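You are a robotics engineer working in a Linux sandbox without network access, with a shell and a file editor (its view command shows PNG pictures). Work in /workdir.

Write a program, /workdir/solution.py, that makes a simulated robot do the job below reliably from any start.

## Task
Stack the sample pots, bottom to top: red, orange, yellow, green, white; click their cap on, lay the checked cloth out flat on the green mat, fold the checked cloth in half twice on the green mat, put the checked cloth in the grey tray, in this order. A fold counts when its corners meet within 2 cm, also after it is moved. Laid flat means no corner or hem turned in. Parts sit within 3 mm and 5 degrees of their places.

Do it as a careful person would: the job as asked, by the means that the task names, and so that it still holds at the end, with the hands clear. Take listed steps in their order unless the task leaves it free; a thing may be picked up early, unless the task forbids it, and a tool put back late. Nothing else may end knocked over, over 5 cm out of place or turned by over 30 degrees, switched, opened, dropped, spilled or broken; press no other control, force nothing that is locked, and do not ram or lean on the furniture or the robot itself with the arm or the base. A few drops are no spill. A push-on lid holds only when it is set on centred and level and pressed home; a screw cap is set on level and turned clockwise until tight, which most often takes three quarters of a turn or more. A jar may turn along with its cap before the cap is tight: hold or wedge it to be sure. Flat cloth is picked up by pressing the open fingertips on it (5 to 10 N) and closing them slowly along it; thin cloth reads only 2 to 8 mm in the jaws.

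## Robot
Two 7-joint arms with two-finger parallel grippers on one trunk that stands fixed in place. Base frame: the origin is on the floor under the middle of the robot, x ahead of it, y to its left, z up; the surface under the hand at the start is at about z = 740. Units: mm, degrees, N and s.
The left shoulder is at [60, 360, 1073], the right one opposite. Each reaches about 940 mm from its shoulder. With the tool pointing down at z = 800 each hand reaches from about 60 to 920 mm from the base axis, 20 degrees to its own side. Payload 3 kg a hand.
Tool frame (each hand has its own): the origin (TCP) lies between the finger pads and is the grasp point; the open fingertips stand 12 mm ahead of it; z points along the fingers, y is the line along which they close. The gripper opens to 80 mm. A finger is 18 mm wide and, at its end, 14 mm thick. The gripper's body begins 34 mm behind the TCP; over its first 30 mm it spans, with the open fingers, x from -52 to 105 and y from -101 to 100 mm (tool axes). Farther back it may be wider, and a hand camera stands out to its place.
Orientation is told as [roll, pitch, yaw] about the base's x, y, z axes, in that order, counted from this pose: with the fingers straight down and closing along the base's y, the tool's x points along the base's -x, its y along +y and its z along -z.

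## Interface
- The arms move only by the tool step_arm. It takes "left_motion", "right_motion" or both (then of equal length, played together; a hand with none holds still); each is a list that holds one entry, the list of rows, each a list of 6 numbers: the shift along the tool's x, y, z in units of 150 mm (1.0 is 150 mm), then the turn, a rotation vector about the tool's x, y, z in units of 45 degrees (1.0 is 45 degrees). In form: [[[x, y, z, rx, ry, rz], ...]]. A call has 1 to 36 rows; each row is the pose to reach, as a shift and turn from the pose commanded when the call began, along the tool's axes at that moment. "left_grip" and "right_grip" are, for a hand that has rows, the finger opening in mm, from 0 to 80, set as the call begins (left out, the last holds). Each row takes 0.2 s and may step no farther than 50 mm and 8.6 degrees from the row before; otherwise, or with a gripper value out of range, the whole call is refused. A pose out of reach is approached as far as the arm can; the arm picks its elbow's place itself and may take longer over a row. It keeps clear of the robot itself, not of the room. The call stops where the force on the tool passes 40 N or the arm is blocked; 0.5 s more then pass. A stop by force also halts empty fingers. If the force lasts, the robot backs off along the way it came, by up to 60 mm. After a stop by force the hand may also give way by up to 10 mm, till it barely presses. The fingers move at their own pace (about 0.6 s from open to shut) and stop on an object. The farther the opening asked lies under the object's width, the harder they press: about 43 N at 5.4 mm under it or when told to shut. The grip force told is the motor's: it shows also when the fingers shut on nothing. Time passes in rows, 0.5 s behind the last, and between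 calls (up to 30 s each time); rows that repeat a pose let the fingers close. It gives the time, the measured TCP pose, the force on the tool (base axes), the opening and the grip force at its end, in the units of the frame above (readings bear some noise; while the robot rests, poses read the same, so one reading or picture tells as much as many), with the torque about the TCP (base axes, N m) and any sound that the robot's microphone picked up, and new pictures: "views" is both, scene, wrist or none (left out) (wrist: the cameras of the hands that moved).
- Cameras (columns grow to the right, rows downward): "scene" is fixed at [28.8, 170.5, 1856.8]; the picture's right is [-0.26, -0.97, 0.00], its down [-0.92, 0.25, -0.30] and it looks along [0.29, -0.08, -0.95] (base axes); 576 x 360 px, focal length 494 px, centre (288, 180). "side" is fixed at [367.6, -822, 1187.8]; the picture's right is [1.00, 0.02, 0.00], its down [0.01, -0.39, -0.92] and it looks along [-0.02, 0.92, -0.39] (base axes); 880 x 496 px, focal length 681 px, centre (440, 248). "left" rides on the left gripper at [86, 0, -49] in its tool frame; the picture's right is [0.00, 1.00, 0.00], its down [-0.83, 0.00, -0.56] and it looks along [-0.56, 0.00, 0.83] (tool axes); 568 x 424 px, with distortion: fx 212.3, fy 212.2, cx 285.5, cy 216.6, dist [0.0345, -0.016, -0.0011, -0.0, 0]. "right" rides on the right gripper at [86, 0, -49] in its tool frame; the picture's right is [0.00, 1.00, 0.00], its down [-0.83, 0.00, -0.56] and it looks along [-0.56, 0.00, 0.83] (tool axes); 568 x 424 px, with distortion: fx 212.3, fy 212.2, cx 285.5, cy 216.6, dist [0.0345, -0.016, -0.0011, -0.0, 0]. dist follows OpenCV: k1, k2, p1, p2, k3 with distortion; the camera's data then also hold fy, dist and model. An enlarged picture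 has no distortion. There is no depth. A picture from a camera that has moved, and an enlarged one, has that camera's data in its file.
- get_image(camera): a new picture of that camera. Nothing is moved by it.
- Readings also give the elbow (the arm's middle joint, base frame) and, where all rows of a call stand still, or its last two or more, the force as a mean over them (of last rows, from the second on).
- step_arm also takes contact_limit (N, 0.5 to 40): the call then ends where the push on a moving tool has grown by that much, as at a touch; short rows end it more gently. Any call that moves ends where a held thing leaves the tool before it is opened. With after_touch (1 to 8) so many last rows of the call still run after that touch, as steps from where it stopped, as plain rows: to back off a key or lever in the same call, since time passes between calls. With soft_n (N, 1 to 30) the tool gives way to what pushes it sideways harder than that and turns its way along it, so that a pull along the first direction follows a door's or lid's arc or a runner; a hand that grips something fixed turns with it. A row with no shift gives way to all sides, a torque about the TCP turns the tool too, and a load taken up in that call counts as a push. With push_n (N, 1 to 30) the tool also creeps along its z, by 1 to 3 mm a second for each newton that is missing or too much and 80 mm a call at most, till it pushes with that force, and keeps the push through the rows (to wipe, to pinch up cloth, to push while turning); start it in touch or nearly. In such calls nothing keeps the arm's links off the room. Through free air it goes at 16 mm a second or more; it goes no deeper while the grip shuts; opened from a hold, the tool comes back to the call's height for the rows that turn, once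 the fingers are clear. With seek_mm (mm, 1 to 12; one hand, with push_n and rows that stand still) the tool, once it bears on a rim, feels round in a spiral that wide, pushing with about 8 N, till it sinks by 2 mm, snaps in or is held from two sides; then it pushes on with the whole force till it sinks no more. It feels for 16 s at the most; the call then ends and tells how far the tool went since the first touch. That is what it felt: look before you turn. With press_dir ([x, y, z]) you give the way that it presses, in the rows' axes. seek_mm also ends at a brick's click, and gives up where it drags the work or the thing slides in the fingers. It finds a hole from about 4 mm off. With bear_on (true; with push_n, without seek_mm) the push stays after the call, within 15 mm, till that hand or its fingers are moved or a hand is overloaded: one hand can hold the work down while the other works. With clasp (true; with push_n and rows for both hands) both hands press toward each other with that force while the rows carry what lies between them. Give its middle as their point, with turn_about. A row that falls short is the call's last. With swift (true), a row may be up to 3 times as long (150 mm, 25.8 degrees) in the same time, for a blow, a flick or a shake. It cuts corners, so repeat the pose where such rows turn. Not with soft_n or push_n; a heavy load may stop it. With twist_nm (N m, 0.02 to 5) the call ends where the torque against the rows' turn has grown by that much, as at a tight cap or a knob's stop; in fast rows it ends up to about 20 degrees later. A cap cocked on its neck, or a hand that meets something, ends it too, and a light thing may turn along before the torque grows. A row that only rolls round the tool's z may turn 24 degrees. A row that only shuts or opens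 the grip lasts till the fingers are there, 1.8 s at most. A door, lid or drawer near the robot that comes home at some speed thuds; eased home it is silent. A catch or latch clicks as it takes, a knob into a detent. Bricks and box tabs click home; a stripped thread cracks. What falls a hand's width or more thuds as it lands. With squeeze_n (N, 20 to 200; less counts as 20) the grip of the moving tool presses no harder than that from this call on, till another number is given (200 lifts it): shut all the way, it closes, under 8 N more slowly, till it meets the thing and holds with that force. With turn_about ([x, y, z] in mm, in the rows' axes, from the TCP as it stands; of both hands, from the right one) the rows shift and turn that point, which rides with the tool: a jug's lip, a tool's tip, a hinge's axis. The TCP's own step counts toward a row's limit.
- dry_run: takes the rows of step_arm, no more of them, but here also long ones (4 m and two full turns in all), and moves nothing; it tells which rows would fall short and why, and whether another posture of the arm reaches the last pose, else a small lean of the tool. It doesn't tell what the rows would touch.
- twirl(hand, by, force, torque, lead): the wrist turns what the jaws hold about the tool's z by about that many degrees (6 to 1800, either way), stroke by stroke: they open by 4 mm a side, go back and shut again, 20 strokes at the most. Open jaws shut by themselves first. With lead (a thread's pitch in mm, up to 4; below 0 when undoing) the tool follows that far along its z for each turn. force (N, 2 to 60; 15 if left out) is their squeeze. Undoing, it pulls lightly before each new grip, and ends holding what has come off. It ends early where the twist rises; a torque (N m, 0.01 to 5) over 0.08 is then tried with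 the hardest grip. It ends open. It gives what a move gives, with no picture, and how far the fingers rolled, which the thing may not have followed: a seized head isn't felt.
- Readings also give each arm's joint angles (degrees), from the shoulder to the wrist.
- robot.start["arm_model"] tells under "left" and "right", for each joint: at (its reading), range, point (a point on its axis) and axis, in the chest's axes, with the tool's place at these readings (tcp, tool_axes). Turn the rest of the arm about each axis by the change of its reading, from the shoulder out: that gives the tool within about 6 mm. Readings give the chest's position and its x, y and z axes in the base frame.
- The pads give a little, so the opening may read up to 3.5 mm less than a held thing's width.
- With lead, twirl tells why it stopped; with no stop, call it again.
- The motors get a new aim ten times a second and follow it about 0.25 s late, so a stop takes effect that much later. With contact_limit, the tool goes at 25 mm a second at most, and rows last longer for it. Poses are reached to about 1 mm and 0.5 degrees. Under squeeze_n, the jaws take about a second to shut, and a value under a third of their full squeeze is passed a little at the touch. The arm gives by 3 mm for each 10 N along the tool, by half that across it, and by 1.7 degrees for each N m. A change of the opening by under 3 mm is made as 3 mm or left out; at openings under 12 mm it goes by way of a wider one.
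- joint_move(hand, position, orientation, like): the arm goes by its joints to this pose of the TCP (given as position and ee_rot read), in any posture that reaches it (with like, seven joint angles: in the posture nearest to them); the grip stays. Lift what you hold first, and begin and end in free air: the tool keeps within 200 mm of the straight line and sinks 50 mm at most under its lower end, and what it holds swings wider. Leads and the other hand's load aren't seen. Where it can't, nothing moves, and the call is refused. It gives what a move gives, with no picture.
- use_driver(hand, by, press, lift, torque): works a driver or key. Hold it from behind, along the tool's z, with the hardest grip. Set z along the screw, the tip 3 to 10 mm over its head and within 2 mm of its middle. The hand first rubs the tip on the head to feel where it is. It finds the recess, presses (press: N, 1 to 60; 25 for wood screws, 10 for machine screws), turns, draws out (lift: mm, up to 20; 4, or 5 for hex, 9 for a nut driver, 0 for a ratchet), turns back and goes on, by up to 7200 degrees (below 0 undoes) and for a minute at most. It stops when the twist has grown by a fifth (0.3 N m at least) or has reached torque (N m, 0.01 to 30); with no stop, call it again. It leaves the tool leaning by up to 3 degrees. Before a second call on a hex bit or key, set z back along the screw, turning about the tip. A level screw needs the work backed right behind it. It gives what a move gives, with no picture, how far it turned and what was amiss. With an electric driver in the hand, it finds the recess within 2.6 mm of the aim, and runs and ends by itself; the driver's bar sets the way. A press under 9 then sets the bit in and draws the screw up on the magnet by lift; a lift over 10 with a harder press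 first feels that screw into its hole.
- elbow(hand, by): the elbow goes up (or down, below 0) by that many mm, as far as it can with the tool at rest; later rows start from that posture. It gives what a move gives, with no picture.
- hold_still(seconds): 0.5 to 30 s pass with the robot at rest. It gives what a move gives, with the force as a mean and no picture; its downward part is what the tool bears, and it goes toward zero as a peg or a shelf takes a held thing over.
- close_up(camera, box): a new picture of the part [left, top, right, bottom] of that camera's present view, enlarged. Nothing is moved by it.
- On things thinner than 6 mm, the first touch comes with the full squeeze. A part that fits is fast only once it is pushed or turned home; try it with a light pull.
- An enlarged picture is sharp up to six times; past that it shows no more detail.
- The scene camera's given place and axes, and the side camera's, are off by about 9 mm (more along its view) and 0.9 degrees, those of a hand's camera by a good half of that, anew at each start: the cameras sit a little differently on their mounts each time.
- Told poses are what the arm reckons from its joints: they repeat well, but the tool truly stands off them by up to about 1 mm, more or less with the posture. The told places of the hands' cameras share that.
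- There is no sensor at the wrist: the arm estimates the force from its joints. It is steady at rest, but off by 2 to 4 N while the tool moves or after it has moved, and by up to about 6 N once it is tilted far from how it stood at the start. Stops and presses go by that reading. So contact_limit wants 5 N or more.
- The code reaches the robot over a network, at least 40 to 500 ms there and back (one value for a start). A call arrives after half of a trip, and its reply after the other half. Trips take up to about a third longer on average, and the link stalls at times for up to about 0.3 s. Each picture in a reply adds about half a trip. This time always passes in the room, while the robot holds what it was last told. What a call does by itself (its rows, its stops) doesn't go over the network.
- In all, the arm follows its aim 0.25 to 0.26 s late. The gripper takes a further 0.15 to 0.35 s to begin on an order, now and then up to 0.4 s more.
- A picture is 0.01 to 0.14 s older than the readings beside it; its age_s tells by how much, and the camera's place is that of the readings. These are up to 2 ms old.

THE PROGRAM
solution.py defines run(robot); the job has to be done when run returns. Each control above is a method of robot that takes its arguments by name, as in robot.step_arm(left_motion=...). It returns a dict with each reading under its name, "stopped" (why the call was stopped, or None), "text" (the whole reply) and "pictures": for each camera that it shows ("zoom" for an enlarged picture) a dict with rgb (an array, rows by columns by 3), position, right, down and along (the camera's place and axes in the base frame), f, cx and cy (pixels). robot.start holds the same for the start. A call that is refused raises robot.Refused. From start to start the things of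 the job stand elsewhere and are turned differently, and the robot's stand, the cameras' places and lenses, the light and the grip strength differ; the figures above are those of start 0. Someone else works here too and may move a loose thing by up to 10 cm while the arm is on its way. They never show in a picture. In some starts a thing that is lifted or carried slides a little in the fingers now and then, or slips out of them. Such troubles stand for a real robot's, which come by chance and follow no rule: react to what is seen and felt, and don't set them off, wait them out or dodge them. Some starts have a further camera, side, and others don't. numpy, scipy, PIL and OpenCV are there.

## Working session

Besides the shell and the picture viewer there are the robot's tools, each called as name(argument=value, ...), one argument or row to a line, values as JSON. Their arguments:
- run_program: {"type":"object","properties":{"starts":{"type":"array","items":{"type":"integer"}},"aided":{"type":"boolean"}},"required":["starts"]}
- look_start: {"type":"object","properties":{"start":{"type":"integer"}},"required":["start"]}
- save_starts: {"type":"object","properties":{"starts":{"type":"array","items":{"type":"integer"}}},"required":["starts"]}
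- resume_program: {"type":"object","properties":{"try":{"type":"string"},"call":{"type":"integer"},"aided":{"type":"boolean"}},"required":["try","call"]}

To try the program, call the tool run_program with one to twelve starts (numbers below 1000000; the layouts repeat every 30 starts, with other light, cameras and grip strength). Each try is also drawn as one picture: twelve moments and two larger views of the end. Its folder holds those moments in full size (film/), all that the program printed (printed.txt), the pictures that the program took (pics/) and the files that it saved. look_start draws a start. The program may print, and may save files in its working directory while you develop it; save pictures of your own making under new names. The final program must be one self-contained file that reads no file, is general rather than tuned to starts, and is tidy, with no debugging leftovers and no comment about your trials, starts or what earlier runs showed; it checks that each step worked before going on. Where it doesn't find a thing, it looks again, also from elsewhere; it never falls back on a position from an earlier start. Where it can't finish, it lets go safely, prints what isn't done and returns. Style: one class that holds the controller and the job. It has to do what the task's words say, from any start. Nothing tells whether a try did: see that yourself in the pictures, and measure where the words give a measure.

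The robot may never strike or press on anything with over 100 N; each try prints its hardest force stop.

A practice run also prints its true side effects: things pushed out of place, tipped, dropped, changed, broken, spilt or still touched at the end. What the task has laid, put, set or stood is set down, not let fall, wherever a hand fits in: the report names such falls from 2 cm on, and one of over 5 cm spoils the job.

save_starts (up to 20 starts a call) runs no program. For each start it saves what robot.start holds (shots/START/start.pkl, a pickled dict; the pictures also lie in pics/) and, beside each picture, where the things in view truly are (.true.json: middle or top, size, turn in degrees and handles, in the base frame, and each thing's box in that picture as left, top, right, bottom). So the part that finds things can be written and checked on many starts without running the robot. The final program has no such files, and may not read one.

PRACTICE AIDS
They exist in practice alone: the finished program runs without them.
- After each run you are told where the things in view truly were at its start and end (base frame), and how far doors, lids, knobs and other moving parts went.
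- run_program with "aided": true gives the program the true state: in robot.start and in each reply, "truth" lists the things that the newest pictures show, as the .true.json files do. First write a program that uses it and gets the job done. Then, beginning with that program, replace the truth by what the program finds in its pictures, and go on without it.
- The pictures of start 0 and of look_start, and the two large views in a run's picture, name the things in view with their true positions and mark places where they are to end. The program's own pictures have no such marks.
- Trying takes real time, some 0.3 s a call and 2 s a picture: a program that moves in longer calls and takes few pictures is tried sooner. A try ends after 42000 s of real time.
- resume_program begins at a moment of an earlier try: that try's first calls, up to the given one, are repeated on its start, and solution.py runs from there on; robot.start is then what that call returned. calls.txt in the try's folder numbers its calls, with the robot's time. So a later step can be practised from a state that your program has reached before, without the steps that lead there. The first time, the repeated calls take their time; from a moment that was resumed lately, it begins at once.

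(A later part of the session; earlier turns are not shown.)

```bash
cd /workdir; cat > summ.py <<'E'
import pickle,json,glob,numpy as np
from PIL import Image
for s in range(20):
    d=pickle.load(open(f'shots/{s}/start.pkl','rb'))
    th={}
    for f in glob.glob(f'shots/{s}/pics/*.true.json'):
        for t in json.load(open(f))['things']:
            th[t['name']+('_top' if 'top' in t else '')]=t
    print('==',s,list(d['pictures']),'L',d['left_position'],d['left_ee_rot'],'R',d['right_position'],d['right_ee_rot'],'scene',d['pictures']['scene']['position'],d['pictures']['scene']['f'],d['pictures']['scene']['rgb'].shape, d['pictures']['left']['f'],d['pictures']['left']['rgb'].shape,d['chest position'])
    for n,t in th.items():
        if 'pot' in n: print('   ',n,t['centre'],t['size'],end=';')
    print()
    for n,t in th.items():
        if 'pot' not in n: print('   ',{k:v for k,v in t.items() if k not in('box','corners')})
for cam in ['scene','side']:
  for k in range(2):
    ims=[]
    for s in range(10*k,10*k+10):
        d=pickle.load(open(f'shots/{s}/start.pkl','rb'))
        im=Image.fromarray(d['pictures'][cam]['rgb']).resize((576,360)); ims.append(im)
    M=Image.new('RGB',(576*3,360*4))
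    for i,im in enumerate(ims): M.paste(im,(576*(i%3),360*(i//3)))
    M.save(f'pics/m_{cam}{k}.png')
E
python3 summ.py
```

```text
== 0 ['scene', 'right', 'left', 'side'] L [561.5, 337.2, 1052.9] [0.0, 0.0, 0.0] R [519.0, -116.4, 1026.3] [0.0, 0.0, 0.0] scene [  28.8  170.5 1856.8] 494.5 (360, 576, 3) 212.3 (424, 568, 3) [0.2, 0.1, 1072.9]
    red sample pot [400.0, -55.0, 760.0] [52.0, 52.0, 40.0];    orange sample pot [297.0, -209.0, 760.0] [52.0, 52.0, 40.0];    yellow sample pot [383.0, -254.0, 760.0] [52.0, 52.0, 40.0];    green sample pot [391.0, -165.0, 760.0] [52.0, 52.0, 40.0];    white sample pot [306.0, -25.0, 760.0] [52.0, 52.0, 40.0];    black pot cap [299.0, -120.0, 748.0] [52.0, 52.0, 17.0];
    {'name': 'checked cloth', 'centre': [446.0, 252.0, 763.0], 'top_z': 801.0, 'own_corners': [[419.0, 197.0, 741.0], [489.0, 141.0, 741.0], [401.0, 228.0, 800.0], [364.0, 399.0, 741.0]], 'lies_open': 0.19}
    {'name': 'green mat', 'top': [498.0, 295.0, 740.0], 'size': [570.0, 440.0], 'yaw': -90.0}
    {'name': 'grey tray', 'top': [573.0, -145.0, 744.0], 'size': [246.0, 216.0], 'yaw': -90.0}
    {'name': 'grey tray', 'centre': [573.0, -145.0, 755.0], 'size': [260.0, 230.0, 30.0], 'yaw': -90.0, 'tilt': 0, 'foot_top_z': [740.0, 770.0]}
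== 1 ['scene', 'right', 'left', 'side'] L [525.2, 386.9, 1059.9] [0.0, 0.0, -0.1] R [629.2, -166.2, 1071.8] [-0.1, -0.1, 0.0] scene [ 492.7   92.7 1916.7] 445.8 (360, 576, 3) 212.3 (424, 568, 3) [0.1, -0.1, 1072.9]
    red sample pot [408.0, -1.0, 760.0] [52.0, 52.0, 40.0];    orange sample pot [286.0, -239.0, 760.0] [52.0, 52.0, 40.0];    yellow sample pot [363.0, -256.0, 760.0] [52.0, 52.0, 40.0];    green sample pot [403.0, -148.0, 760.0] [52.0, 52.0, 40.0];    white sample pot [304.0, -26.0, 760.0] [52.0, 52.0, 40.0];    black pot cap [321.0, -100.0, 748.0] [52.0, 52.0, 17.0];
    {'name': 'checked cloth', 'centre': [503.0, 198.0, 765.0], 'top_z': 819.0, 'own_corners': [[478.0, 144.0, 742.0], [548.0, 99.0, 743.0], [448.0, 193.0, 741.0], [447.0, 354.0, 741.0]], 'lies_open': 0.17}
    {'name': 'green mat', 'top': [498.0, 295.0, 740.0], 'size': [570.0, 440.0], 'yaw': -90.0}
    {'name': 'grey tray', 'top': [573.0, -145.0, 744.0], 'size': [246.0, 216.0], 'yaw': -90.0}
    {'name': 'grey tray', 'centre': [573.0, -145.0, 755.0], 'size': [260.0, 230.0, 30.0], 'yaw': -90.0, 'tilt': 0, 'foot_top_z': [740.0, 770.0]}
== 2 ['scene', 'right', 'left', 'side'] L [541.4, 364.6, 1061.3] [0.0, 0.0, -0.1] R [482.2, -55.3, 995.3] [0.0, 0.0, 0.0] scene [ 306.8  457.6 1862.2] 415.2 (360, 576, 3) 212.3 (424, 568, 3) [-0.0, 0.1, 1073.0]
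    red sample pot [412.0, -65.0, 760.0] [52.0, 52.0, 40.0];    orange sample pot [296.0, -201.0, 760.0] [52.0, 52.0, 40.0];    yellow sample pot [384.0, -217.0, 760.0] [52.0, 52.0, 40.0];    green sample pot [394.0, -142.0, 760.0] [52.0, 52.0, 40.0];    white sample pot [321.0, -20.0, 760.0] [52.0, 52.0, 40.0];    black pot cap [318.0, -118.0, 748.0] [52.0, 52.0, 17.0];
    {'name': 'checked cloth', 'centre': [439.0, 298.0, 764.0], 'top_z': 821.0, 'own_corners': [[417.0, 273.0, 741.0], [472.0, 198.0, 742.0], [375.0, 268.0, 753.0], [394.0, 464.0, 742.0]], 'lies_open': 0.16}
    {'name': 'green mat', 'top': [498.0, 295.0, 740.0], 'size': [570.0, 440.0], 'yaw': -90.0}
    {'name': 'grey tray', 'top': [573.0, -145.0, 744.0], 'size': [246.0, 216.0], 'yaw': -90.0}
    {'name': 'grey tray', 'centre': [573.0, -145.0, 755.0], 'size': [260.0, 230.0, 30.0], 'yaw': -90.0, 'tilt': 0, 'foot_top_z': [740.0, 770.0]}
== 3 ['scene', 'right', 'left', 'side'] L [565.6, 188.6, 1060.0] [0.0, -0.1, -0.1] R [488.3, -239.2, 1068.2] [0.0, 0.0, 0.0] scene [  25.   -61.1 1836.8] 494.5 (360, 576, 3) 212.3 (424, 568, 3) [-0.1, 0.1, 1073.0]
    red sample pot [404.0, -155.0, 760.0] [52.0, 52.0, 40.0];    orange sample pot [307.0, -307.0, 760.0] [52.0, 52.0, 40.0];    yellow sample pot [388.0, -306.0, 760.0] [52.0, 52.0, 40.0];    green sample pot [391.0, -233.0, 760.0] [52.0, 52.0, 40.0];    white sample pot [314.0, -147.0, 760.0] [52.0, 52.0, 40.0];    black pot cap [311.0, -230.0, 748.0] [52.0, 52.0, 17.0];
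    {'name': 'checked cloth', 'centre': [459.0, 93.0, 766.0], 'top_z': 815.0, 'own_corners': [[442.0, 54.0, 741.0], [490.0, -5.0, 743.0], [411.0, 74.0, 766.0], [412.0, 249.0, 741.0]], 'lies_open': 0.16}
    {'name': 'green mat', 'top': [498.0, 195.0, 740.0], 'size': [570.0, 440.0], 'yaw': -90.0}
    {'name': 'grey tray', 'top': [573.0, -245.0, 744.0], 'size': [246.0, 216.0], 'yaw': -90.0}
    {'name': 'grey tray', 'centre': [573.0, -245.0, 755.0], 'size': [260.0, 230.0, 30.0], 'yaw': -90.0, 'tilt': 0, 'foot_top_z': [740.0, 770.0]}
== 4 ['scene', 'right', 'left', 'side'] L [547.6, 397.6, 1032.3] [-0.1, 0.0, 0.1] R [408.6, -39.9, 1074.2] [0.0, 0.0, 0.0] scene [ 706.4   10.7 1854. ] 494.5 (360, 576, 3) 212.3 (424, 568, 3) [0.0, 0.0, 1073.0]
    red sample pot [393.0, -17.0, 760.0] [52.0, 52.0, 40.0];    orange sample pot [301.0, -220.0, 760.0] [52.0, 52.0, 40.0];    yellow sample pot [399.0, -243.0, 760.0] [52.0, 52.0, 40.0];    green sample pot [400.0, -159.0, 760.0] [52.0, 52.0, 40.0];    white sample pot [317.0, -58.0, 760.0] [52.0, 52.0, 40.0];    black pot cap [308.0, -146.0, 748.0] [52.0, 52.0, 17.0];
    {'name': 'checked cloth', 'centre': [466.0, 302.0, 764.0], 'top_z': 810.0, 'own_corners': [[439.0, 266.0, 741.0], [498.0, 190.0, 741.0], [420.0, 298.0, 790.0], [443.0, 476.0, 741.0]], 'lies_open': 0.18}
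    {'name': 'green mat', 'top': [498.0, 295.0, 740.0], 'size': [570.0, 440.0], 'yaw': -90.0}
    {'name': 'grey tray', 'top': [573.0, -145.0, 744.0], 'size': [246.0, 216.0], 'yaw': -90.0}
    {'name': 'grey tray', 'centre': [573.0, -145.0, 755.0], 'size': [260.0, 230.0, 30.0], 'yaw': -90.0, 'tilt': 0, 'foot_top_z': [740.0, 770.0]}
== 5 ['scene', 'right', 'left', 'side'] L [477.4, 375.5, 1041.4] [0.0, 0.0, 0.0] R [406.0, -59.3, 1083.2] [0.0, 0.0, 0.0] scene [ 696.5  213.8 1870.1] 334.7 (360, 576, 3) 212.3 (424, 568, 3) [0.2, -0.0, 1073.0]
    red sample pot [391.0, -14.0, 760.0] [52.0, 52.0, 40.0];    orange sample pot [322.0, -239.0, 760.0] [52.0, 52.0, 40.0];    yellow sample pot [408.0, -247.0, 760.0] [52.0, 52.0, 40.0];    green sample pot [407.0, -95.0, 760.0] [52.0, 52.0, 40.0];    white sample pot [297.0, -32.0, 760.0] [52.0, 52.0, 40.0];    black pot cap [328.0, -135.0, 748.0] [52.0, 52.0, 17.0];
    {'name': 'checked cloth', 'centre': [473.0, 310.0, 764.0], 'top_z': 817.0, 'own_corners': [[437.0, 271.0, 741.0], [506.0, 219.0, 747.0], [414.0, 277.0, 744.0], [383.0, 428.0, 741.0]], 'lies_open': 0.18}
    {'name': 'green mat', 'top': [498.0, 295.0, 740.0], 'size': [570.0, 440.0], 'yaw': -90.0}
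    {'name': 'grey tray', 'top': [573.0, -145.0, 744.0], 'size': [246.0, 216.0], 'yaw': -90.0}
    {'name': 'grey tray', 'centre': [573.0, -145.0, 755.0], 'size': [260.0, 230.0, 30.0], 'yaw': -90.0, 'tilt': 0, 'foot_top_z': [740.0, 770.0]}
== 6 ['scene', 'right', 'left', 'side'] L [501.1, 459.2, 1024.7] [0.0, 0.0, -0.1] R [632.4, -140.2, 1024.7] [0.0, -0.1, 0.0] scene [ 152.5 -129.9 1855.6] 380.1 (360, 576, 3) 212.3 (424, 568, 3) [-0.0, -0.1, 1073.2]
    red sample pot [392.0, -43.0, 760.0] [52.0, 52.0, 40.0];    orange sample pot [314.0, -246.0, 760.0] [52.0, 52.0, 40.0];    yellow sample pot [403.0, -243.0, 760.0] [52.0, 52.0, 40.0];    green sample pot [412.0, -149.0, 760.0] [52.0, 52.0, 40.0];    white sample pot [304.0, -15.0, 760.0] [52.0, 52.0, 40.0];    black pot cap [310.0, -146.0, 748.0] [52.0, 52.0, 17.0];
    {'name': 'checked cloth', 'centre': [447.0, 276.0, 764.0], 'top_z': 818.0, 'own_corners': [[430.0, 242.0, 741.0], [486.0, 166.0, 743.0], [386.0, 268.0, 741.0], [451.0, 454.0, 742.0]], 'lies_open': 0.18}
    {'name': 'green mat', 'top': [498.0, 295.0, 740.0], 'size': [570.0, 440.0], 'yaw': -90.0}
    {'name': 'grey tray', 'top': [573.0, -145.0, 744.0], 'size': [246.0, 216.0], 'yaw': -90.0}
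    {'name': 'grey tray', 'centre': [573.0, -145.0, 755.0], 'size': [260.0, 230.0, 30.0], 'yaw': -90.0, 'tilt': 0, 'foot_top_z': [740.0, 770.0]}
    {'name': 'yellow t-shirt', 'centre': [392.0, 744.0, 770.0], 'top_z': 828.0, 'own_corners': [[314.0, 765.0, 742.0], [380.0, 716.0, 744.0], [379.0, 659.0, 741.0], [337.0, 834.0, 741.0]], 'lies_open': 0.17, 'neck': [490.0, 720.0, 749.0]}
== 7 ['scene', 'right', 'left', 'side'] L [388.8, 432.1, 1014.6] [-0.1, 0.1, -0.1] R [481.1, 62.3, 1043.7] [0.0, 0.0, 0.0] scene [  77.5   24.  1842.5] 360.1 (360, 576, 3) 212.3 (424, 568, 3) [0.0, 0.2, 1072.9]
    red sample pot [394.0, 50.0, 760.0] [52.0, 52.0, 40.0];    orange sample pot [303.0, -157.0, 760.0] [52.0, 52.0, 40.0];    yellow sample pot [383.0, -128.0, 760.0] [52.0, 52.0, 40.0];    green sample pot [397.0, -49.0, 760.0] [52.0, 52.0, 40.0];    white sample pot [307.0, 37.0, 760.0] [52.0, 52.0, 40.0];    black pot cap [302.0, -61.0, 748.0] [52.0, 52.0, 17.0];
    {'name': 'checked cloth', 'centre': [445.0, 388.0, 763.0], 'top_z': 818.0, 'own_corners': [[411.0, 348.0, 741.0], [492.0, 271.0, 744.0], [400.0, 348.0, 741.0], [386.0, 559.0, 743.0]], 'lies_open': 0.19}
    {'name': 'grey tray', 'top': [573.0, -45.0, 744.0], 'size': [246.0, 216.0], 'yaw': -90.0}
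    {'name': 'grey tray', 'centre': [573.0, -45.0, 755.0], 'size': [260.0, 230.0, 30.0], 'yaw': -90.0, 'tilt': 0, 'foot_top_z': [740.0, 770.0]}
== 8 ['scene', 'right', 'left', 'side'] L [407.6, 422.2, 1066.0] [0.0, 0.0, 0.1] R [637.1, -107.7, 1072.8] [0.0, 0.1, 0.1] scene [ 553.8  113.7 1899.5] 411.5 (360, 576, 3) 212.3 (424, 568, 3) [0.1, -0.2, 1073.1]
    red sample pot [397.0, 17.0, 760.0] [52.0, 52.0, 40.0];    orange sample pot [322.0, -185.0, 760.0] [52.0, 52.0, 40.0];    yellow sample pot [404.0, -174.0, 760.0] [52.0, 52.0, 40.0];    green sample pot [391.0, -77.0, 760.0] [52.0, 52.0, 40.0];    white sample pot [302.0, 39.0, 760.0] [52.0, 52.0, 40.0];    black pot cap [299.0, -55.0, 748.0] [52.0, 52.0, 17.0];
    {'name': 'checked cloth', 'centre': [486.0, 278.0, 764.0], 'top_z': 814.0, 'own_corners': [[459.0, 250.0, 741.0], [525.0, 181.0, 741.0], [432.0, 258.0, 772.0], [423.0, 429.0, 741.0]], 'lies_open': 0.17}
    {'name': 'green mat', 'top': [498.0, 345.0, 740.0], 'size': [570.0, 440.0], 'yaw': -90.0}
    {'name': 'grey tray', 'top': [573.0, -95.0, 744.0], 'size': [246.0, 216.0], 'yaw': -90.0}
    {'name': 'grey tray', 'centre': [573.0, -95.0, 755.0], 'size': [260.0, 230.0, 30.0], 'yaw': -90.0, 'tilt': 0, 'foot_top_z': [740.0, 770.0]}
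== 9 ['scene', 'right', 'left', 'side'] L [393.1, 363.2, 1046.4] [0.1, 0.0, 0.0] R [602.0, -15.0, 1088.5] [0.0, 0.0, 0.0] scene [ 106.8   -2.  1879.4] 357.0 (360, 576, 3) 212.3 (424, 568, 3) [0.0, 0.1, 1073.0]
    red sample pot [386.0, 20.0, 760.0] [52.0, 52.0, 40.0];    orange sample pot [315.0, -199.0, 760.0] [52.0, 52.0, 40.0];    yellow sample pot [406.0, -162.0, 760.0] [52.0, 52.0, 40.0];    green sample pot [413.0, -77.0, 760.0] [52.0, 52.0, 40.0];    white sample pot [262.0, 60.0, 760.0] [52.0, 52.0, 40.0];    black pot cap [288.0, -67.0, 748.0] [52.0, 52.0, 17.0];
    {'name': 'checked cloth', 'centre': [490.0, 308.0, 764.0], 'top_z': 821.0, 'own_corners': [[453.0, 265.0, 741.0], [519.0, 190.0, 741.0], [453.0, 317.0, 784.0], [506.0, 480.0, 741.0]], 'lies_open': 0.19}
    {'name': 'grey tray', 'top': [573.0, -95.0, 744.0], 'size': [246.0, 216.0], 'yaw': -90.0}
    {'name': 'grey tray', 'centre': [573.0, -95.0, 755.0], 'size': [260.0, 230.0, 30.0], 'yaw': -90.0, 'tilt': 0, 'foot_top_z': [740.0, 770.0]}
== 10 ['scene', 'right', 'left', 'side'] L [513.0, 259.0, 1085.4] [0.0, 0.0, 0.0] R [525.2, -205.2, 1040.3] [-0.1, 0.0, 0.1] scene [  35.   -48.6 1856.7] 382.7 (360, 576, 3) 212.3 (424, 568, 3) [0.1, 0.1, 1073.0]
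    red sample pot [381.0, -111.0, 760.0] [52.0, 52.0, 40.0];    orange sample pot [314.0, -329.0, 760.0] [52.0, 52.0, 40.0];    yellow sample pot [397.0, -328.0, 760.0] [52.0, 52.0, 40.0];    green sample pot [403.0, -243.0, 760.0] [52.0, 52.0, 40.0];    white sample pot [288.0, -123.0, 760.0] [52.0, 52.0, 40.0];    black pot cap [271.0, -242.0, 748.0] [52.0, 52.0, 17.0];
    {'name': 'checked cloth', 'centre': [443.0, 205.0, 763.0], 'top_z': 815.0, 'own_corners': [[420.0, 169.0, 741.0], [469.0, 107.0, 746.0], [404.0, 223.0, 764.0], [417.0, 388.0, 743.0]], 'lies_open': 0.19}
    {'name': 'green mat', 'top': [498.0, 195.0, 740.0], 'size': [570.0, 440.0], 'yaw': -90.0}
    {'name': 'grey tray', 'top': [573.0, -245.0, 744.0], 'size': [246.0, 216.0], 'yaw': -90.0}
    {'name': 'grey tray', 'centre': [573.0, -245.0, 755.0], 'size': [260.0, 230.0, 30.0], 'yaw': -90.0, 'tilt': 0, 'foot_top_z': [740.0, 770.0]}
== 11 ['scene', 'right', 'left', 'side'] L [331.4, 401.2, 1072.9] [-0.1, 0.0, 0.1] R [485.4, -7.2, 1022.0] [0.0, 0.0, -0.1] scene [ 540.1  562.7 2219.3] 461.0 (360, 576, 3) 212.3 (424, 568, 3) [0.1, 0.1, 1073.0]
    red sample pot [389.0, 85.0, 760.0] [52.0, 52.0, 40.0];    orange sample pot [332.0, -127.0, 760.0] [52.0, 52.0, 40.0];    yellow sample pot [414.0, -115.0, 760.0] [52.0, 52.0, 40.0];    green sample pot [395.0, -20.0, 760.0] [52.0, 52.0, 40.0];    white sample pot [312.0, 87.0, 760.0] [52.0, 52.0, 40.0];    black pot cap [297.0, 5.0, 748.0] [52.0, 52.0, 17.0];
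    {'name': 'checked cloth', 'centre': [515.0, 342.0, 766.0], 'top_z': 826.0, 'own_corners': [[478.0, 311.0, 741.0], [527.0, 231.0, 744.0], [480.0, 369.0, 741.0], [505.0, 519.0, 741.0]], 'lies_open': 0.18}
    {'name': 'green mat', 'top': [498.0, 395.0, 740.0], 'size': [570.0, 440.0], 'yaw': -90.0}
    {'name': 'grey tray', 'top': [573.0, -45.0, 744.0], 'size': [246.0, 216.0], 'yaw': -90.0}
    {'name': 'grey tray', 'centre': [573.0, -45.0, 755.0], 'size': [260.0, 230.0, 30.0], 'yaw': -90.0, 'tilt': 0, 'foot_top_z': [740.0, 770.0]}
== 12 ['scene', 'right', 'left', 'side'] L [400.1, 398.8, 1025.8] [0.0, 0.0, 0.0] R [682.9, -145.0, 1074.3] [0.0, 0.0, 0.0] scene [ 642.3  194.8 1896.6] 358.5 (360, 576, 3) 212.3 (424, 568, 3) [-0.1, -0.1, 1072.9]
    red sample pot [380.0, -41.0, 760.0] [52.0, 52.0, 40.0];    orange sample pot [320.0, -222.0, 760.0] [52.0, 52.0, 40.0];    yellow sample pot [400.0, -261.0, 760.0] [52.0, 52.0, 40.0];    green sample pot [391.0, -147.0, 760.0] [52.0, 52.0, 40.0];    white sample pot [264.0, -24.0, 760.0] [52.0, 52.0, 40.0];    black pot cap [298.0, -110.0, 748.0] [52.0, 52.0, 17.0];
    {'name': 'checked cloth', 'centre': [447.0, 318.0, 761.0], 'top_z': 809.0, 'own_corners': [[433.0, 281.0, 741.0], [499.0, 214.0, 741.0], [414.0, 279.0, 747.0], [380.0, 484.0, 741.0]], 'lies_open': 0.18}
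    {'name': 'green mat', 'top': [498.0, 295.0, 740.0], 'size': [570.0, 440.0], 'yaw': -90.0}
    {'name': 'grey tray', 'top': [573.0, -145.0, 744.0], 'size': [246.0, 216.0], 'yaw': -90.0}
    {'name': 'grey tray', 'centre': [573.0, -145.0, 755.0], 'size': [260.0, 230.0, 30.0], 'yaw': -90.0, 'tilt': 0, 'foot_top_z': [740.0, 770.0]}
    {'name': 'yellow t-shirt', 'centre': [391.0, 745.0, 770.0], 'top_z': 828.0, 'own_corners': [[314.0, 766.0, 742.0], [380.0, 716.0, 744.0], [379.0, 659.0, 741.0], [336.0, 834.0, 741.0]], 'lies_open': 0.17, 'neck': [490.0, 720.0, 749.0]}
== 13 ['scene', 'right', 'left', 'side'] L [462.4, 395.9, 1012.5] [0.0, 0.0, 0.0] R [408.9, -37.3, 1056.0] [0.0, 0.0, 0.0] scene [ 689.7  260.2 1866.4] 328.8 (360, 576, 3) 212.3 (424, 568, 3) [-0.0, -0.0, 1072.8]
    red sample pot [400.0, -21.0, 760.0] [52.0, 52.0, 40.0];    orange sample pot [317.0, -235.0, 760.0] [52.0, 52.0, 40.0];    yellow sample pot [407.0, -229.0, 760.0] [52.0, 52.0, 40.0];    green sample pot [372.0, -146.0, 760.0] [52.0, 52.0, 40.0];    white sample pot [297.0, -1.0, 760.0] [52.0, 52.0, 40.0];    black pot cap [286.0, -140.0, 748.0] [52.0, 52.0, 17.0];
    {'name': 'checked cloth', 'centre': [414.0, 301.0, 761.0], 'top_z': 816.0, 'own_corners': [[395.0, 262.0, 741.0], [483.0, 210.0, 741.0], [353.0, 311.0, 741.0], [399.0, 489.0, 743.0]], 'lies_open': 0.24}
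    {'name': 'green mat', 'top': [498.0, 295.0, 740.0], 'size': [570.0, 440.0], 'yaw': -90.0}
    {'name': 'grey tray', 'top': [573.0, -145.0, 744.0], 'size': [246.0, 216.0], 'yaw': -90.0}
    {'name': 'grey tray', 'centre': [573.0, -145.0, 755.0], 'size': [260.0, 230.0, 30.0], 'yaw': -90.0, 'tilt': 0, 'foot_top_z': [740.0, 770.0]}
    {'name': 'yellow t-shirt', 'centre': [391.0, 745.0, 770.0], 'top_z': 828.0, 'own_corners': [[314.0, 766.0, 742.0], [380.0, 716.0, 744.0], [379.0, 659.0, 741.0], [336.0, 834.0, 741.0]], 'lies_open': 0.17, 'neck': [490.0, 720.0, 749.0]}
== 14 ['scene', 'right', 'left', 'side'] L [449.8, 400.4, 1016.5] [0.0, 0.0, 0.0] R [406.0, -58.4, 1076.9] [0.0, 0.1, 0.1] scene [ 728.3  -44.5 1838.1] 494.5 (360, 576, 3) 212.3 (424, 568, 3) [-0.0, 0.0, 1072.9]
    red sample pot [393.0, -24.0, 760.0] [52.0, 52.0, 40.0];    orange sample pot [284.0, -234.0, 760.0] [52.0, 52.0, 40.0];    yellow sample pot [373.0, -226.0, 760.0] [52.0, 52.0, 40.0];    green sample pot [397.0, -140.0, 760.0] [52.0, 52.0, 40.0];    white sample pot [296.0, -12.0, 760.0] [52.0, 52.0, 40.0];    black pot cap [298.0, -103.0, 748.0] [52.0, 52.0, 17.0];
    {'name': 'checked cloth', 'centre': [452.0, 273.0, 762.0], 'top_z': 803.0, 'own_corners': [[420.0, 243.0, 741.0], [486.0, 171.0, 741.0], [420.0, 292.0, 787.0], [402.0, 444.0, 742.0]], 'lies_open': 0.19}
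    {'name': 'green mat', 'top': [498.0, 295.0, 740.0], 'size': [570.0, 440.0], 'yaw': -90.0}
    {'name': 'grey tray', 'top': [573.0, -145.0, 744.0], 'size': [246.0, 216.0], 'yaw': -90.0}
    {'name': 'grey tray', 'centre': [573.0, -145.0, 755.0], 'size': [260.0, 230.0, 30.0], 'yaw': -90.0, 'tilt': 0, 'foot_top_z': [740.0, 770.0]}
    {'name': 'yellow t-shirt', 'centre': [391.0, 745.0, 770.0], 'top_z': 828.0, 'own_corners': [[314.0, 766.0, 742.0], [380.0, 716.0, 744.0], [379.0, 659.0, 741.0], [336.0, 834.0, 741.0]], 'lies_open': 0.17, 'neck': [490.0, 720.0, 749.0]}
== 15 ['scene', 'right', 'left', 'side'] L [547.7, 319.8, 1000.4] [0.1, -0.1, -0.1] R [556.5, -142.5, 1048.8] [0.0, 0.1, 0.0] scene [  26.1  185.5 1844.7] 494.5 (360, 576, 3) 212.3 (424, 568, 3) [-0.0, 0.0, 1073.1]
    red sample pot [401.0, -118.0, 760.0] [52.0, 52.0, 40.0];    orange sample pot [314.0, -325.0, 760.0] [52.0, 52.0, 40.0];    yellow sample pot [399.0, -311.0, 760.0] [52.0, 52.0, 40.0];    green sample pot [391.0, -213.0, 760.0] [52.0, 52.0, 40.0];    white sample pot [299.0, -105.0, 760.0] [52.0, 52.0, 40.0];    black pot cap [300.0, -225.0, 748.0] [52.0, 52.0, 17.0];
    {'name': 'checked cloth', 'centre': [437.0, 205.0, 765.0], 'top_z': 812.0, 'own_corners': [[424.0, 166.0, 741.0], [497.0, 114.0, 742.0], [389.0, 197.0, 773.0], [390.0, 382.0, 741.0]], 'lies_open': 0.18}
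    {'name': 'green mat', 'top': [498.0, 195.0, 740.0], 'size': [570.0, 440.0], 'yaw': -90.0}
    {'name': 'grey tray', 'top': [573.0, -245.0, 744.0], 'size': [246.0, 216.0], 'yaw': -90.0}
    {'name': 'grey tray', 'centre': [573.0, -245.0, 755.0], 'size': [260.0, 230.0, 30.0], 'yaw': -90.0, 'tilt': 0, 'foot_top_z': [740.0, 770.0]}
    {'name': 'yellow t-shirt', 'centre': [392.0, 644.0, 770.0], 'top_z': 828.0, 'own_corners': [[314.0, 665.0, 742.0], [380.0, 616.0, 744.0], [379.0, 559.0, 741.0], [337.0, 734.0, 741.0]], 'lies_open': 0.17, 'neck': [490.0, 620.0, 749.0]}
== 16 ['scene', 'right', 'left', 'side'] L [458.2, 382.1, 1053.4] [0.0, 0.1, 0.0] R [567.6, -142.5, 1068.5] [0.0, 0.0, -0.1] scene [ 674.8  219.7 1877.2] 330.7 (360, 576, 3) 212.3 (424, 568, 3) [-0.0, -0.1, 1073.1]
    red sample pot [397.0, -31.0, 760.0] [52.0, 52.0, 40.0];    orange sample pot [289.0, -220.0, 760.0] [52.0, 52.0, 40.0];    yellow sample pot [384.0, -217.0, 760.0] [52.0, 52.0, 40.0];    green sample pot [391.0, -137.0, 760.0] [52.0, 52.0, 40.0];    white sample pot [282.0, -48.0, 760.0] [52.0, 52.0, 40.0];    black pot cap [309.0, -134.0, 748.0] [52.0, 52.0, 17.0];
    {'name': 'checked cloth', 'centre': [507.0, 256.0, 763.0], 'top_z': 812.0, 'own_corners': [[469.0, 210.0, 741.0], [535.0, 159.0, 741.0], [453.0, 227.0, 758.0], [422.0, 380.0, 741.0]], 'lies_open': 0.19}
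    {'name': 'green mat', 'top': [498.0, 295.0, 740.0], 'size': [570.0, 440.0], 'yaw': -90.0}
    {'name': 'grey tray', 'top': [573.0, -145.0, 744.0], 'size': [246.0, 216.0], 'yaw': -90.0}
    {'name': 'grey tray', 'centre': [573.0, -145.0, 755.0], 'size': [260.0, 230.0, 30.0], 'yaw': -90.0, 'tilt': 0, 'foot_top_z': [740.0, 770.0]}
== 17 ['scene', 'right', 'left', 'side'] L [474.2, 336.7, 1089.3] [-0.1, 0.1, 0.2] R [583.9, -183.4, 1055.4] [0.0, 0.0, 0.0] scene [ 175.2   -8.9 1891.3] 375.1 (360, 576, 3) 212.3 (424, 568, 3) [-0.1, -0.1, 1072.9]
    red sample pot [358.0, 24.0, 760.0] [52.0, 52.0, 40.0];    orange sample pot [312.0, -261.0, 760.0] [52.0, 52.0, 40.0];    yellow sample pot [401.0, -260.0, 760.0] [52.0, 52.0, 40.0];    green sample pot [390.0, -76.0, 760.0] [52.0, 52.0, 40.0];    white sample pot [299.0, -64.0, 760.0] [52.0, 52.0, 40.0];    black pot cap [351.0, -175.0, 748.0] [52.0, 52.0, 17.0];
    {'name': 'checked cloth', 'centre': [454.0, 191.0, 763.0], 'top_z': 817.0, 'own_corners': [[422.0, 160.0, 741.0], [488.0, 89.0, 752.0], [403.0, 173.0, 741.0], [408.0, 360.0, 741.0]], 'lies_open': 0.18}
    {'name': 'green mat', 'top': [498.0, 245.0, 740.0], 'size': [570.0, 440.0], 'yaw': -90.0}
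    {'name': 'grey tray', 'top': [573.0, -195.0, 744.0], 'size': [246.0, 216.0], 'yaw': -90.0}
    {'name': 'grey tray', 'centre': [573.0, -195.0, 755.0], 'size': [260.0, 230.0, 30.0], 'yaw': -90.0, 'tilt': 0, 'foot_top_z': [740.0, 770.0]}
== 18 ['scene', 'right', 'left', 'side'] L [436.0, 415.0, 1045.1] [0.0, -0.1, -0.1] R [478.9, -76.6, 1023.0] [0.0, 0.0, 0.0] scene [  96.3  276.7 1880.5] 494.5 (360, 576, 3) 212.3 (424, 568, 3) [-0.1, 0.1, 1072.9]
    red sample pot [409.0, -18.0, 760.0] [52.0, 52.0, 40.0];    orange sample pot [302.0, -277.0, 760.0] [52.0, 52.0, 40.0];    yellow sample pot [396.0, -226.0, 760.0] [52.0, 52.0, 40.0];    green sample pot [368.0, -137.0, 760.0] [52.0, 52.0, 40.0];    white sample pot [307.0, -9.0, 760.0] [52.0, 52.0, 40.0];    black pot cap [274.0, -120.0, 748.0] [52.0, 52.0, 17.0];
    {'name': 'checked cloth', 'centre': [413.0, 290.0, 766.0], 'top_z': 823.0, 'own_corners': [[378.0, 261.0, 741.0], [457.0, 184.0, 741.0], [371.0, 227.0, 756.0], [360.0, 468.0, 741.0]], 'lies_open': 0.18}
    {'name': 'green mat', 'top': [498.0, 295.0, 740.0], 'size': [570.0, 440.0], 'yaw': -90.0}
    {'name': 'grey tray', 'top': [573.0, -145.0, 744.0], 'size': [246.0, 216.0], 'yaw': -90.0}
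    {'name': 'grey tray', 'centre': [573.0, -145.0, 755.0], 'size': [260.0, 230.0, 30.0], 'yaw': -90.0, 'tilt': 0, 'foot_top_z': [740.0, 770.0]}
    {'name': 'yellow t-shirt', 'centre': [392.0, 744.0, 770.0], 'top_z': 828.0, 'own_corners': [[314.0, 765.0, 742.0], [380.0, 716.0, 744.0], [379.0, 659.0, 741.0], [337.0, 834.0, 741.0]], 'lies_open': 0.17, 'neck': [490.0, 720.0, 749.0]}
== 19 ['scene', 'right', 'left', 'side'] L [392.3, 492.2, 1014.0] [0.0, 0.0, -0.1] R [535.0, 34.8, 1007.8] [0.0, 0.0, 0.0] scene [ 299.7  372.5 1906.1] 494.5 (360, 576, 3) 212.3 (424, 568, 3) [0.0, 0.0, 1072.9]
    red sample pot [382.0, 46.0, 760.0] [52.0, 52.0, 40.0];    orange sample pot [320.0, -136.0, 760.0] [52.0, 52.0, 40.0];    yellow sample pot [410.0, -119.0, 760.0] [52.0, 52.0, 40.0];    green sample pot [381.0, -33.0, 760.0] [52.0, 52.0, 40.0];    white sample pot [299.0, 30.0, 760.0] [52.0, 52.0, 40.0];    black pot cap [305.0, -48.0, 748.0] [52.0, 52.0, 17.0];
    {'name': 'checked cloth', 'centre': [419.0, 317.0, 766.0], 'top_z': 816.0, 'own_corners': [[392.0, 266.0, 741.0], [475.0, 218.0, 742.0], [384.0, 277.0, 785.0], [322.0, 428.0, 741.0]], 'lies_open': 0.16}
    {'name': 'green mat', 'top': [498.0, 395.0, 740.0], 'size': [570.0, 440.0], 'yaw': -90.0}
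    {'name': 'grey tray', 'top': [573.0, -45.0, 744.0], 'size': [246.0, 216.0], 'yaw': -90.0}
    {'name': 'grey tray', 'centre': [573.0, -45.0, 755.0], 'size': [260.0, 230.0, 30.0], 'yaw': -90.0, 'tilt': 0, 'foot_top_z': [740.0, 770.0]}
    {'name': 'yellow t-shirt', 'centre': [392.0, 844.0, 770.0], 'top_z': 828.0, 'own_corners': [[314.0, 865.0, 742.0], [381.0, 816.0, 744.0], [380.0, 759.0, 741.0], [337.0, 934.0, 741.0]], 'lies_open': 0.17, 'neck': [490.0, 820.0, 749.0]}
```

View /workdir/pics/m_scene0.png

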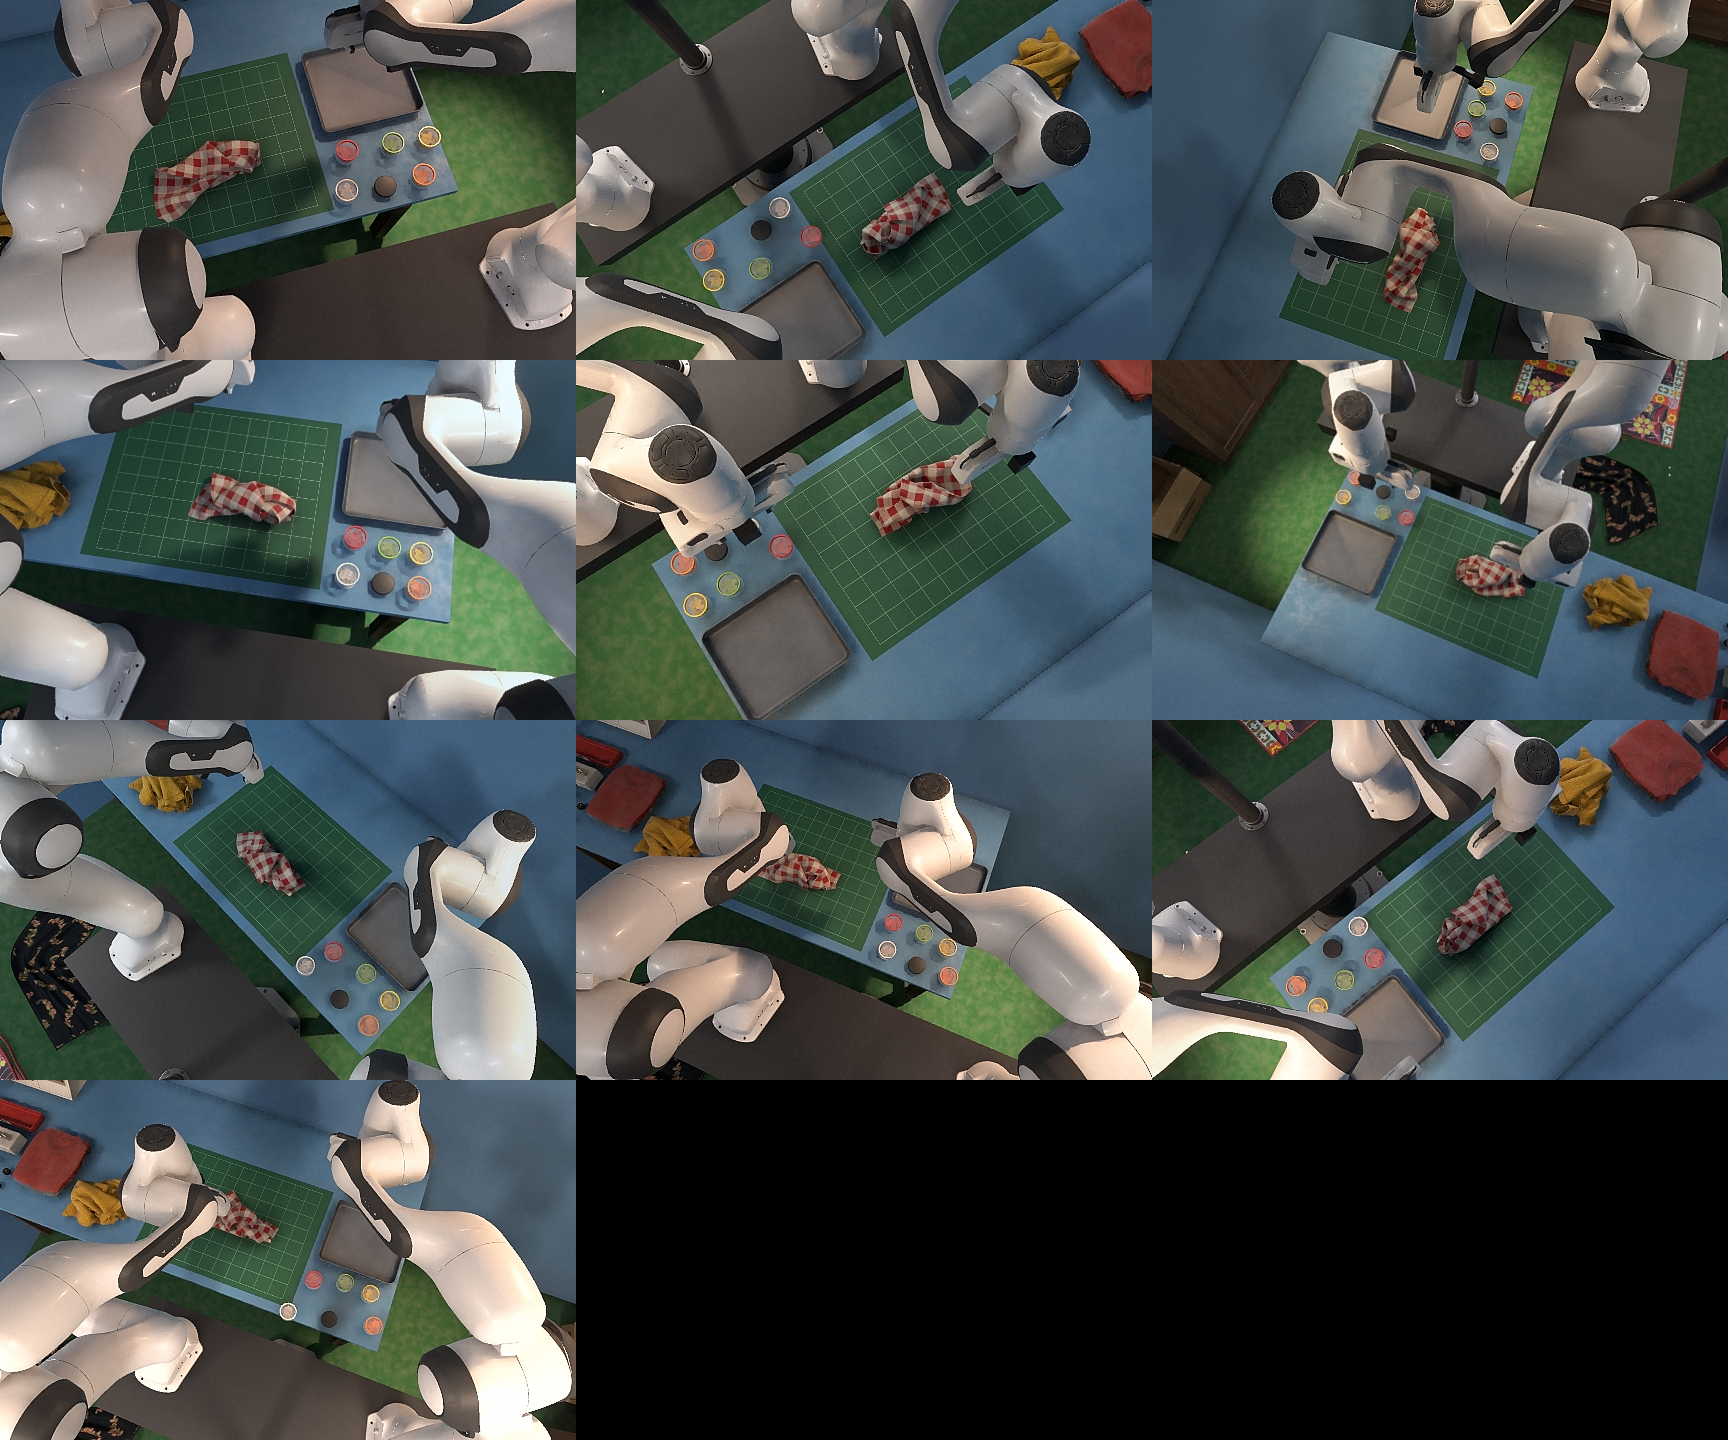

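```bash
mkdir -p /workdir/dev; cd /workdir; cat > dev/base0.py <<'E'
import numpy as np, cv2, pickle, time
from scipy.spatial.transform import Rotation as Rot
R0=np.diag([-1.,1.,-1.])
def ori(roll=0,pitch=0,yaw=0):
    return Rot.from_euler('xyz',[roll,pitch,yaw],degrees=True).as_matrix()@R0
class B:
    def __init__(s,robot):
        s.r=robot; s.last=robot.start; s.n=0
    def pos(s,h): return np.array(s.last[h+'_position'],float)
    def rot(s,h): return ori(*s.last[h+'_ee_rot'])
    def call(s,name,**k):
        o=getattr(s.r,name)(**k)
        if 'left_position' in o: s.last=o
        return o
    def rows(s,h,p,R,n):
        p0,Q=s.pos(h),s.rot(h)
        if R is None: R=Q
        d=Q.T@(np.array(p,float)-p0); w=Rot.from_matrix(Q.T@R).as_rotvec(degrees=True)
        return [list(map(float,np.r_[d*t/150,w*t/45])) for t in np.arange(1,n+1)/n]
    def move(s,goals,step=40,grip=None,**k):
        n=1
        for h,(p,R) in goals.items():
            n=max(n,int(np.ceil(np.linalg.norm(np.array(p)-s.pos(h))/step)))
            if R is not None: n=max(n,int(np.ceil(np.degrees(Rot.from_matrix(s.rot(h).T@R).magnitude())/8)))
        n=min(n,36)
        a={h+'_motion':[s.rows(h,p,R,n)] for h,(p,R) in goals.items()}
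        if grip is not None:
            for h in goals: a[h+'_grip']=grip
        o=s.call('step_arm',**a,**k)
        print('move',{h:(o[h+'_position'],o[h+'_ee_rot'],o[h+'_force'],o[h+'_opening']) for h in goals},o['stopped'],o['time_s'])
        return o
    def save(s,name,o):
        pickle.dump(o,open(f'{s.n:02d}_{name}.pkl','wb')); s.n+=1
E
cat dev/base0.py > solution.py; cat >> solution.py <<'E'
def run(robot):
    b=B(robot)
    print([x for x in dir(robot) if not x.startswith('_')])
    o=b.move({'right':([330,-140,960],ori(0,15,0)),'left':([470,270,1050],ori(0,34,0))},views='both'); print(o['text']); print(o.keys()); b.save('a',o)
    o=b.call('get_image',camera='right'); print(o['text'],o.keys()); b.save('b',o)
    o=b.call('close_up',camera='left',box=[184,130,384,290]); print(o['text'],o.keys(),{k:(v if k!='rgb' else v.shape) for k,v in o['pictures']['zoom'].items()}); b.save('c',o)
    o=b.call('close_up',camera='left',box=[0,0,568,424]); print(o['text'],o.keys(),{k:(v if k!='rgb' else v.shape) for k,v in o['pictures']['zoom'].items()}); b.save('c',o)
    o=b.call('close_up',camera='side',box=[340,280,520,460]); print({k:(v if k!='rgb' else v.shape) for k,v in o['pictures']['zoom'].items()}); b.save('d',o)
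    o=b.call('close_up',camera='right',box=[140,110,430,290]); print({k:(v if k!='rgb' else v.shape) for k,v in o['pictures']['zoom'].items()}); b.save('d',o)
    o=b.move({'right':([297,-209,830],ori())},views='wrist'); b.save('e',o)
    o=b.move({'right':([297,-209,770],ori())},views='wrist'); b.save('e',o)
    o=b.move({'right':([297,-209,770],ori())},grip=0,squeeze_n=25,views='wrist'); b.save('e',o); print(o['text'])
    o=b.move({'right':([297,-209,900],ori())},views='both'); b.save('e',o)
    o=b.move({'right':([380,-400,1080],ori())},views='both'); b.save('e',o)
    o=b.call('close_up',camera='side',box=[380,80,540,240]); b.save('d',o)
    o=b.move({'right':([297,-209,900],ori())})
    o=b.move({'right':([297,-209,780],ori())})
    o=b.move({'right':([297,-209,765],ori())},contact_limit=6,step=3); print(o['text'])
    o=b.move({'right':(b.pos('right'),ori())},grip=70)
    o=b.move({'right':([297,-209,830],ori())})
    o=b.move({'right':([299,-120,830],ori())},views='wrist'); b.save('e',o)
    o=b.move({'right':([299,-120,756],ori())},views='wrist'); b.save('e',o)
    o=b.move({'right':([299,-120,756],ori())},grip=0,views='wrist'); b.save('e',o)
    o=b.move({'right':([299,-120,900],ori())})
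    o=b.move({'right':([380,-400,1080],ori())},views='both'); b.save('e',o)
    o=b.call('close_up',camera='side',box=[380,80,540,240]); b.save('d',o)
E
```

```text
(no output)
```

run_program(
  starts=[0],
  aided=true,
)

```text
start 0: the program ran to its end; ended at 32 s after 23 calls; force stops 0; side effects: sample cap is still touched; picture: runs/002_start0/film.png
truly, at the start (base frame, mm): red sample pot middle [400.0, -55.0, 760.0], turned -60.0 degrees; orange sample pot middle [297.0, -209.0, 760.0], turned -106.0 degrees; yellow sample pot middle [383.0, -254.0, 760.0], turned -173.0 degrees; green sample pot middle [391.0, -165.0, 760.0], turned -12.0 degrees; white sample pot middle [306.0, -25.0, 760.0], turned -89.0 degrees; black pot cap middle [299.0, -120.0, 748.0], turned -164.0 degrees; checked cloth middle [446.0, 252.0, 763.0], its own corners [[419.0, 197.0, 741.0], [489.0, 141.0, 741.0], [401.0, 228.0, 800.0], [364.0, 399.0, 741.0]], 19% lying open; green mat top [498.0, 295.0, 740.0], turned -90.0 degrees; grey tray top [573.0, -145.0, 744.0], turned -90.0 degrees; grey tray middle [573.0, -145.0, 755.0], turned -90.0 degrees
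truly, at the end (base frame, mm): red sample pot middle [400.0, -55.0, 760.0], turned -60.0 degrees; orange sample pot middle [297.0, -209.0, 760.0], turned -106.0 degrees; yellow sample pot middle [383.0, -254.0, 760.0], turned -173.0 degrees; green sample pot middle [391.0, -165.0, 760.0], turned -12.0 degrees; white sample pot middle [306.0, -25.0, 760.0], turned -89.0 degrees; black pot cap middle [379.0, -401.0, 1072.0], turned -164.0 degrees; checked cloth middle [446.0, 252.0, 763.0], its own corners [[419.0, 197.0, 741.0], [489.0, 141.0, 741.0], [401.0, 228.0, 800.0], [364.0, 399.0, 741.0]], 19% lying open; green mat top [498.0, 295.0, 740.0], turned -90.0 degrees; grey tray top [573.0, -145.0, 744.0], turned -90.0 degrees
, 0.14, 0.15]
right_opening: 51.5
right_gripper_force: 6.6
right_joint angles: [-58.4, -36.0, 117.3, 163.7, 92.9, 31.3, -29.5]
right_elbow: [8.7, -137.0, 1306.8]
right joints allow a turn about the tool's z of: [140.0, -180.0]
chest position: [0.2, 0.1, 1072.9]
chest axes: [[1.0, 0.0, 0.0], [0.0, 1.0, 0.0], [0.0, 0.0, 1.0]]
move {'right': ([297.1, -209.9, 900.1], [0.0, 0.3, -0.1], [2.0, 0.7, 0.3], 51.2)} None 11.7
move {'right': ([379.5, -399.8, 1080.8], [-0.1, -0.3, 0.1], [1.4, -0.4, 1.6], 51.2)} None 14.2
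move {'right': ([296.3, -208.6, 900.4], [0.0, -0.2, 0.1], [-0.2, -0.5, 0.0], 51.2)} None 16.9
move {'right': ([296.7, -208.4, 779.9], [0.0, 0.3, 0.1], [1.1, 0.5, 0.4], 51.2)} None 18.4
move {'right': ([297.1, -208.9, 770.2], [0.1, 0.1, -0.3], [-5.7, 1.0, 13.3], 51.2)} stopped in row 5 (right hand): the force on the tool changed by as much as was asked; the commanded pose now lies on the row's line, as far along as the tool got 20.1
time_s: 20.1
left_position: [469.8, 270.2, 1050.3]
left_ee_rot: [0.2, 34.1, 0.1]
left_force: [0.5, -0.3, 1.3]
left_moment: [-0.13, -0.06, -0.1]
left_opening: 79.9
left_gripper_force: 0.1
left_joint angles: [2.4, 0.6, 7.2, 119.0, 5.3, 94.2, 8.6]
left_elbow: [143.9, 345.9, 1388.0]
right_position: [297.1, -208.9, 770.2]
right_ee_rot: [0.1, 0.1, -0.3]
right_force: [-5.7, 1.0, 13.3]
right_moment: [-0.23, -0.15, 0.15]
right_opening: 51.2
right_gripper_force: 23.7
right_joint angles: [-61.3, -32.8, 119.0, 163.7, 92.2, 28.5, -30.0]
right_elbow: [24.9, -146.0, 1317.1]
right joints allow a turn about the tool's z of: [150.0, -180.0]
chest position: [0.2, -0.0, 1072.9]
chest axes: [[1.0, 0.0, 0.0], [0.0, 1.0, 0.0001], [0.0, -0.0001, 1.0]]
stopped in row 5 (right hand): the force on the tool changed by as much as was asked; the commanded pose now lies on the row's line, as far along as the tool got
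move {'right': ([297.1, -208.9, 770.2], [0.1, 0.1, 0.2], [-0.6, -0.3, 1.4], 70.0)} None 21.5
move {'right': ([297.3, -209.3, 829.5], [0.0, -0.3, -0.3], [0.4, -1.8, 0.8], 70.0)} None 22.7
move {'right': ([297.5, -118.9, 830.0], [-0.1, 0.1, 0.2], [0.6, 0.5, 0.6], 70.0)} None 24.0
move {'right': ([299.5, -120.4, 756.3], [0.1, 0.1, 0.2], [-0.3, 1.5, 0.8], 70.0)} None 25.3
move {'right': ([299.6, -120.3, 755.8], [0.1, 0.1, -0.3], [0.2, 0.9, 0.7], 51.2)} None 26.8
move {'right': ([298.0, -119.0, 900.0], [-0.3, -0.2, 0.1], [1.0, -0.5, 0.9], 51.2)} None 28.5
move {'right': ([379.9, -401.2, 1079.6], [0.1, 0.0, 0.1], [3.5, -0.1, -1.0], 51.2)} None 31.0
```

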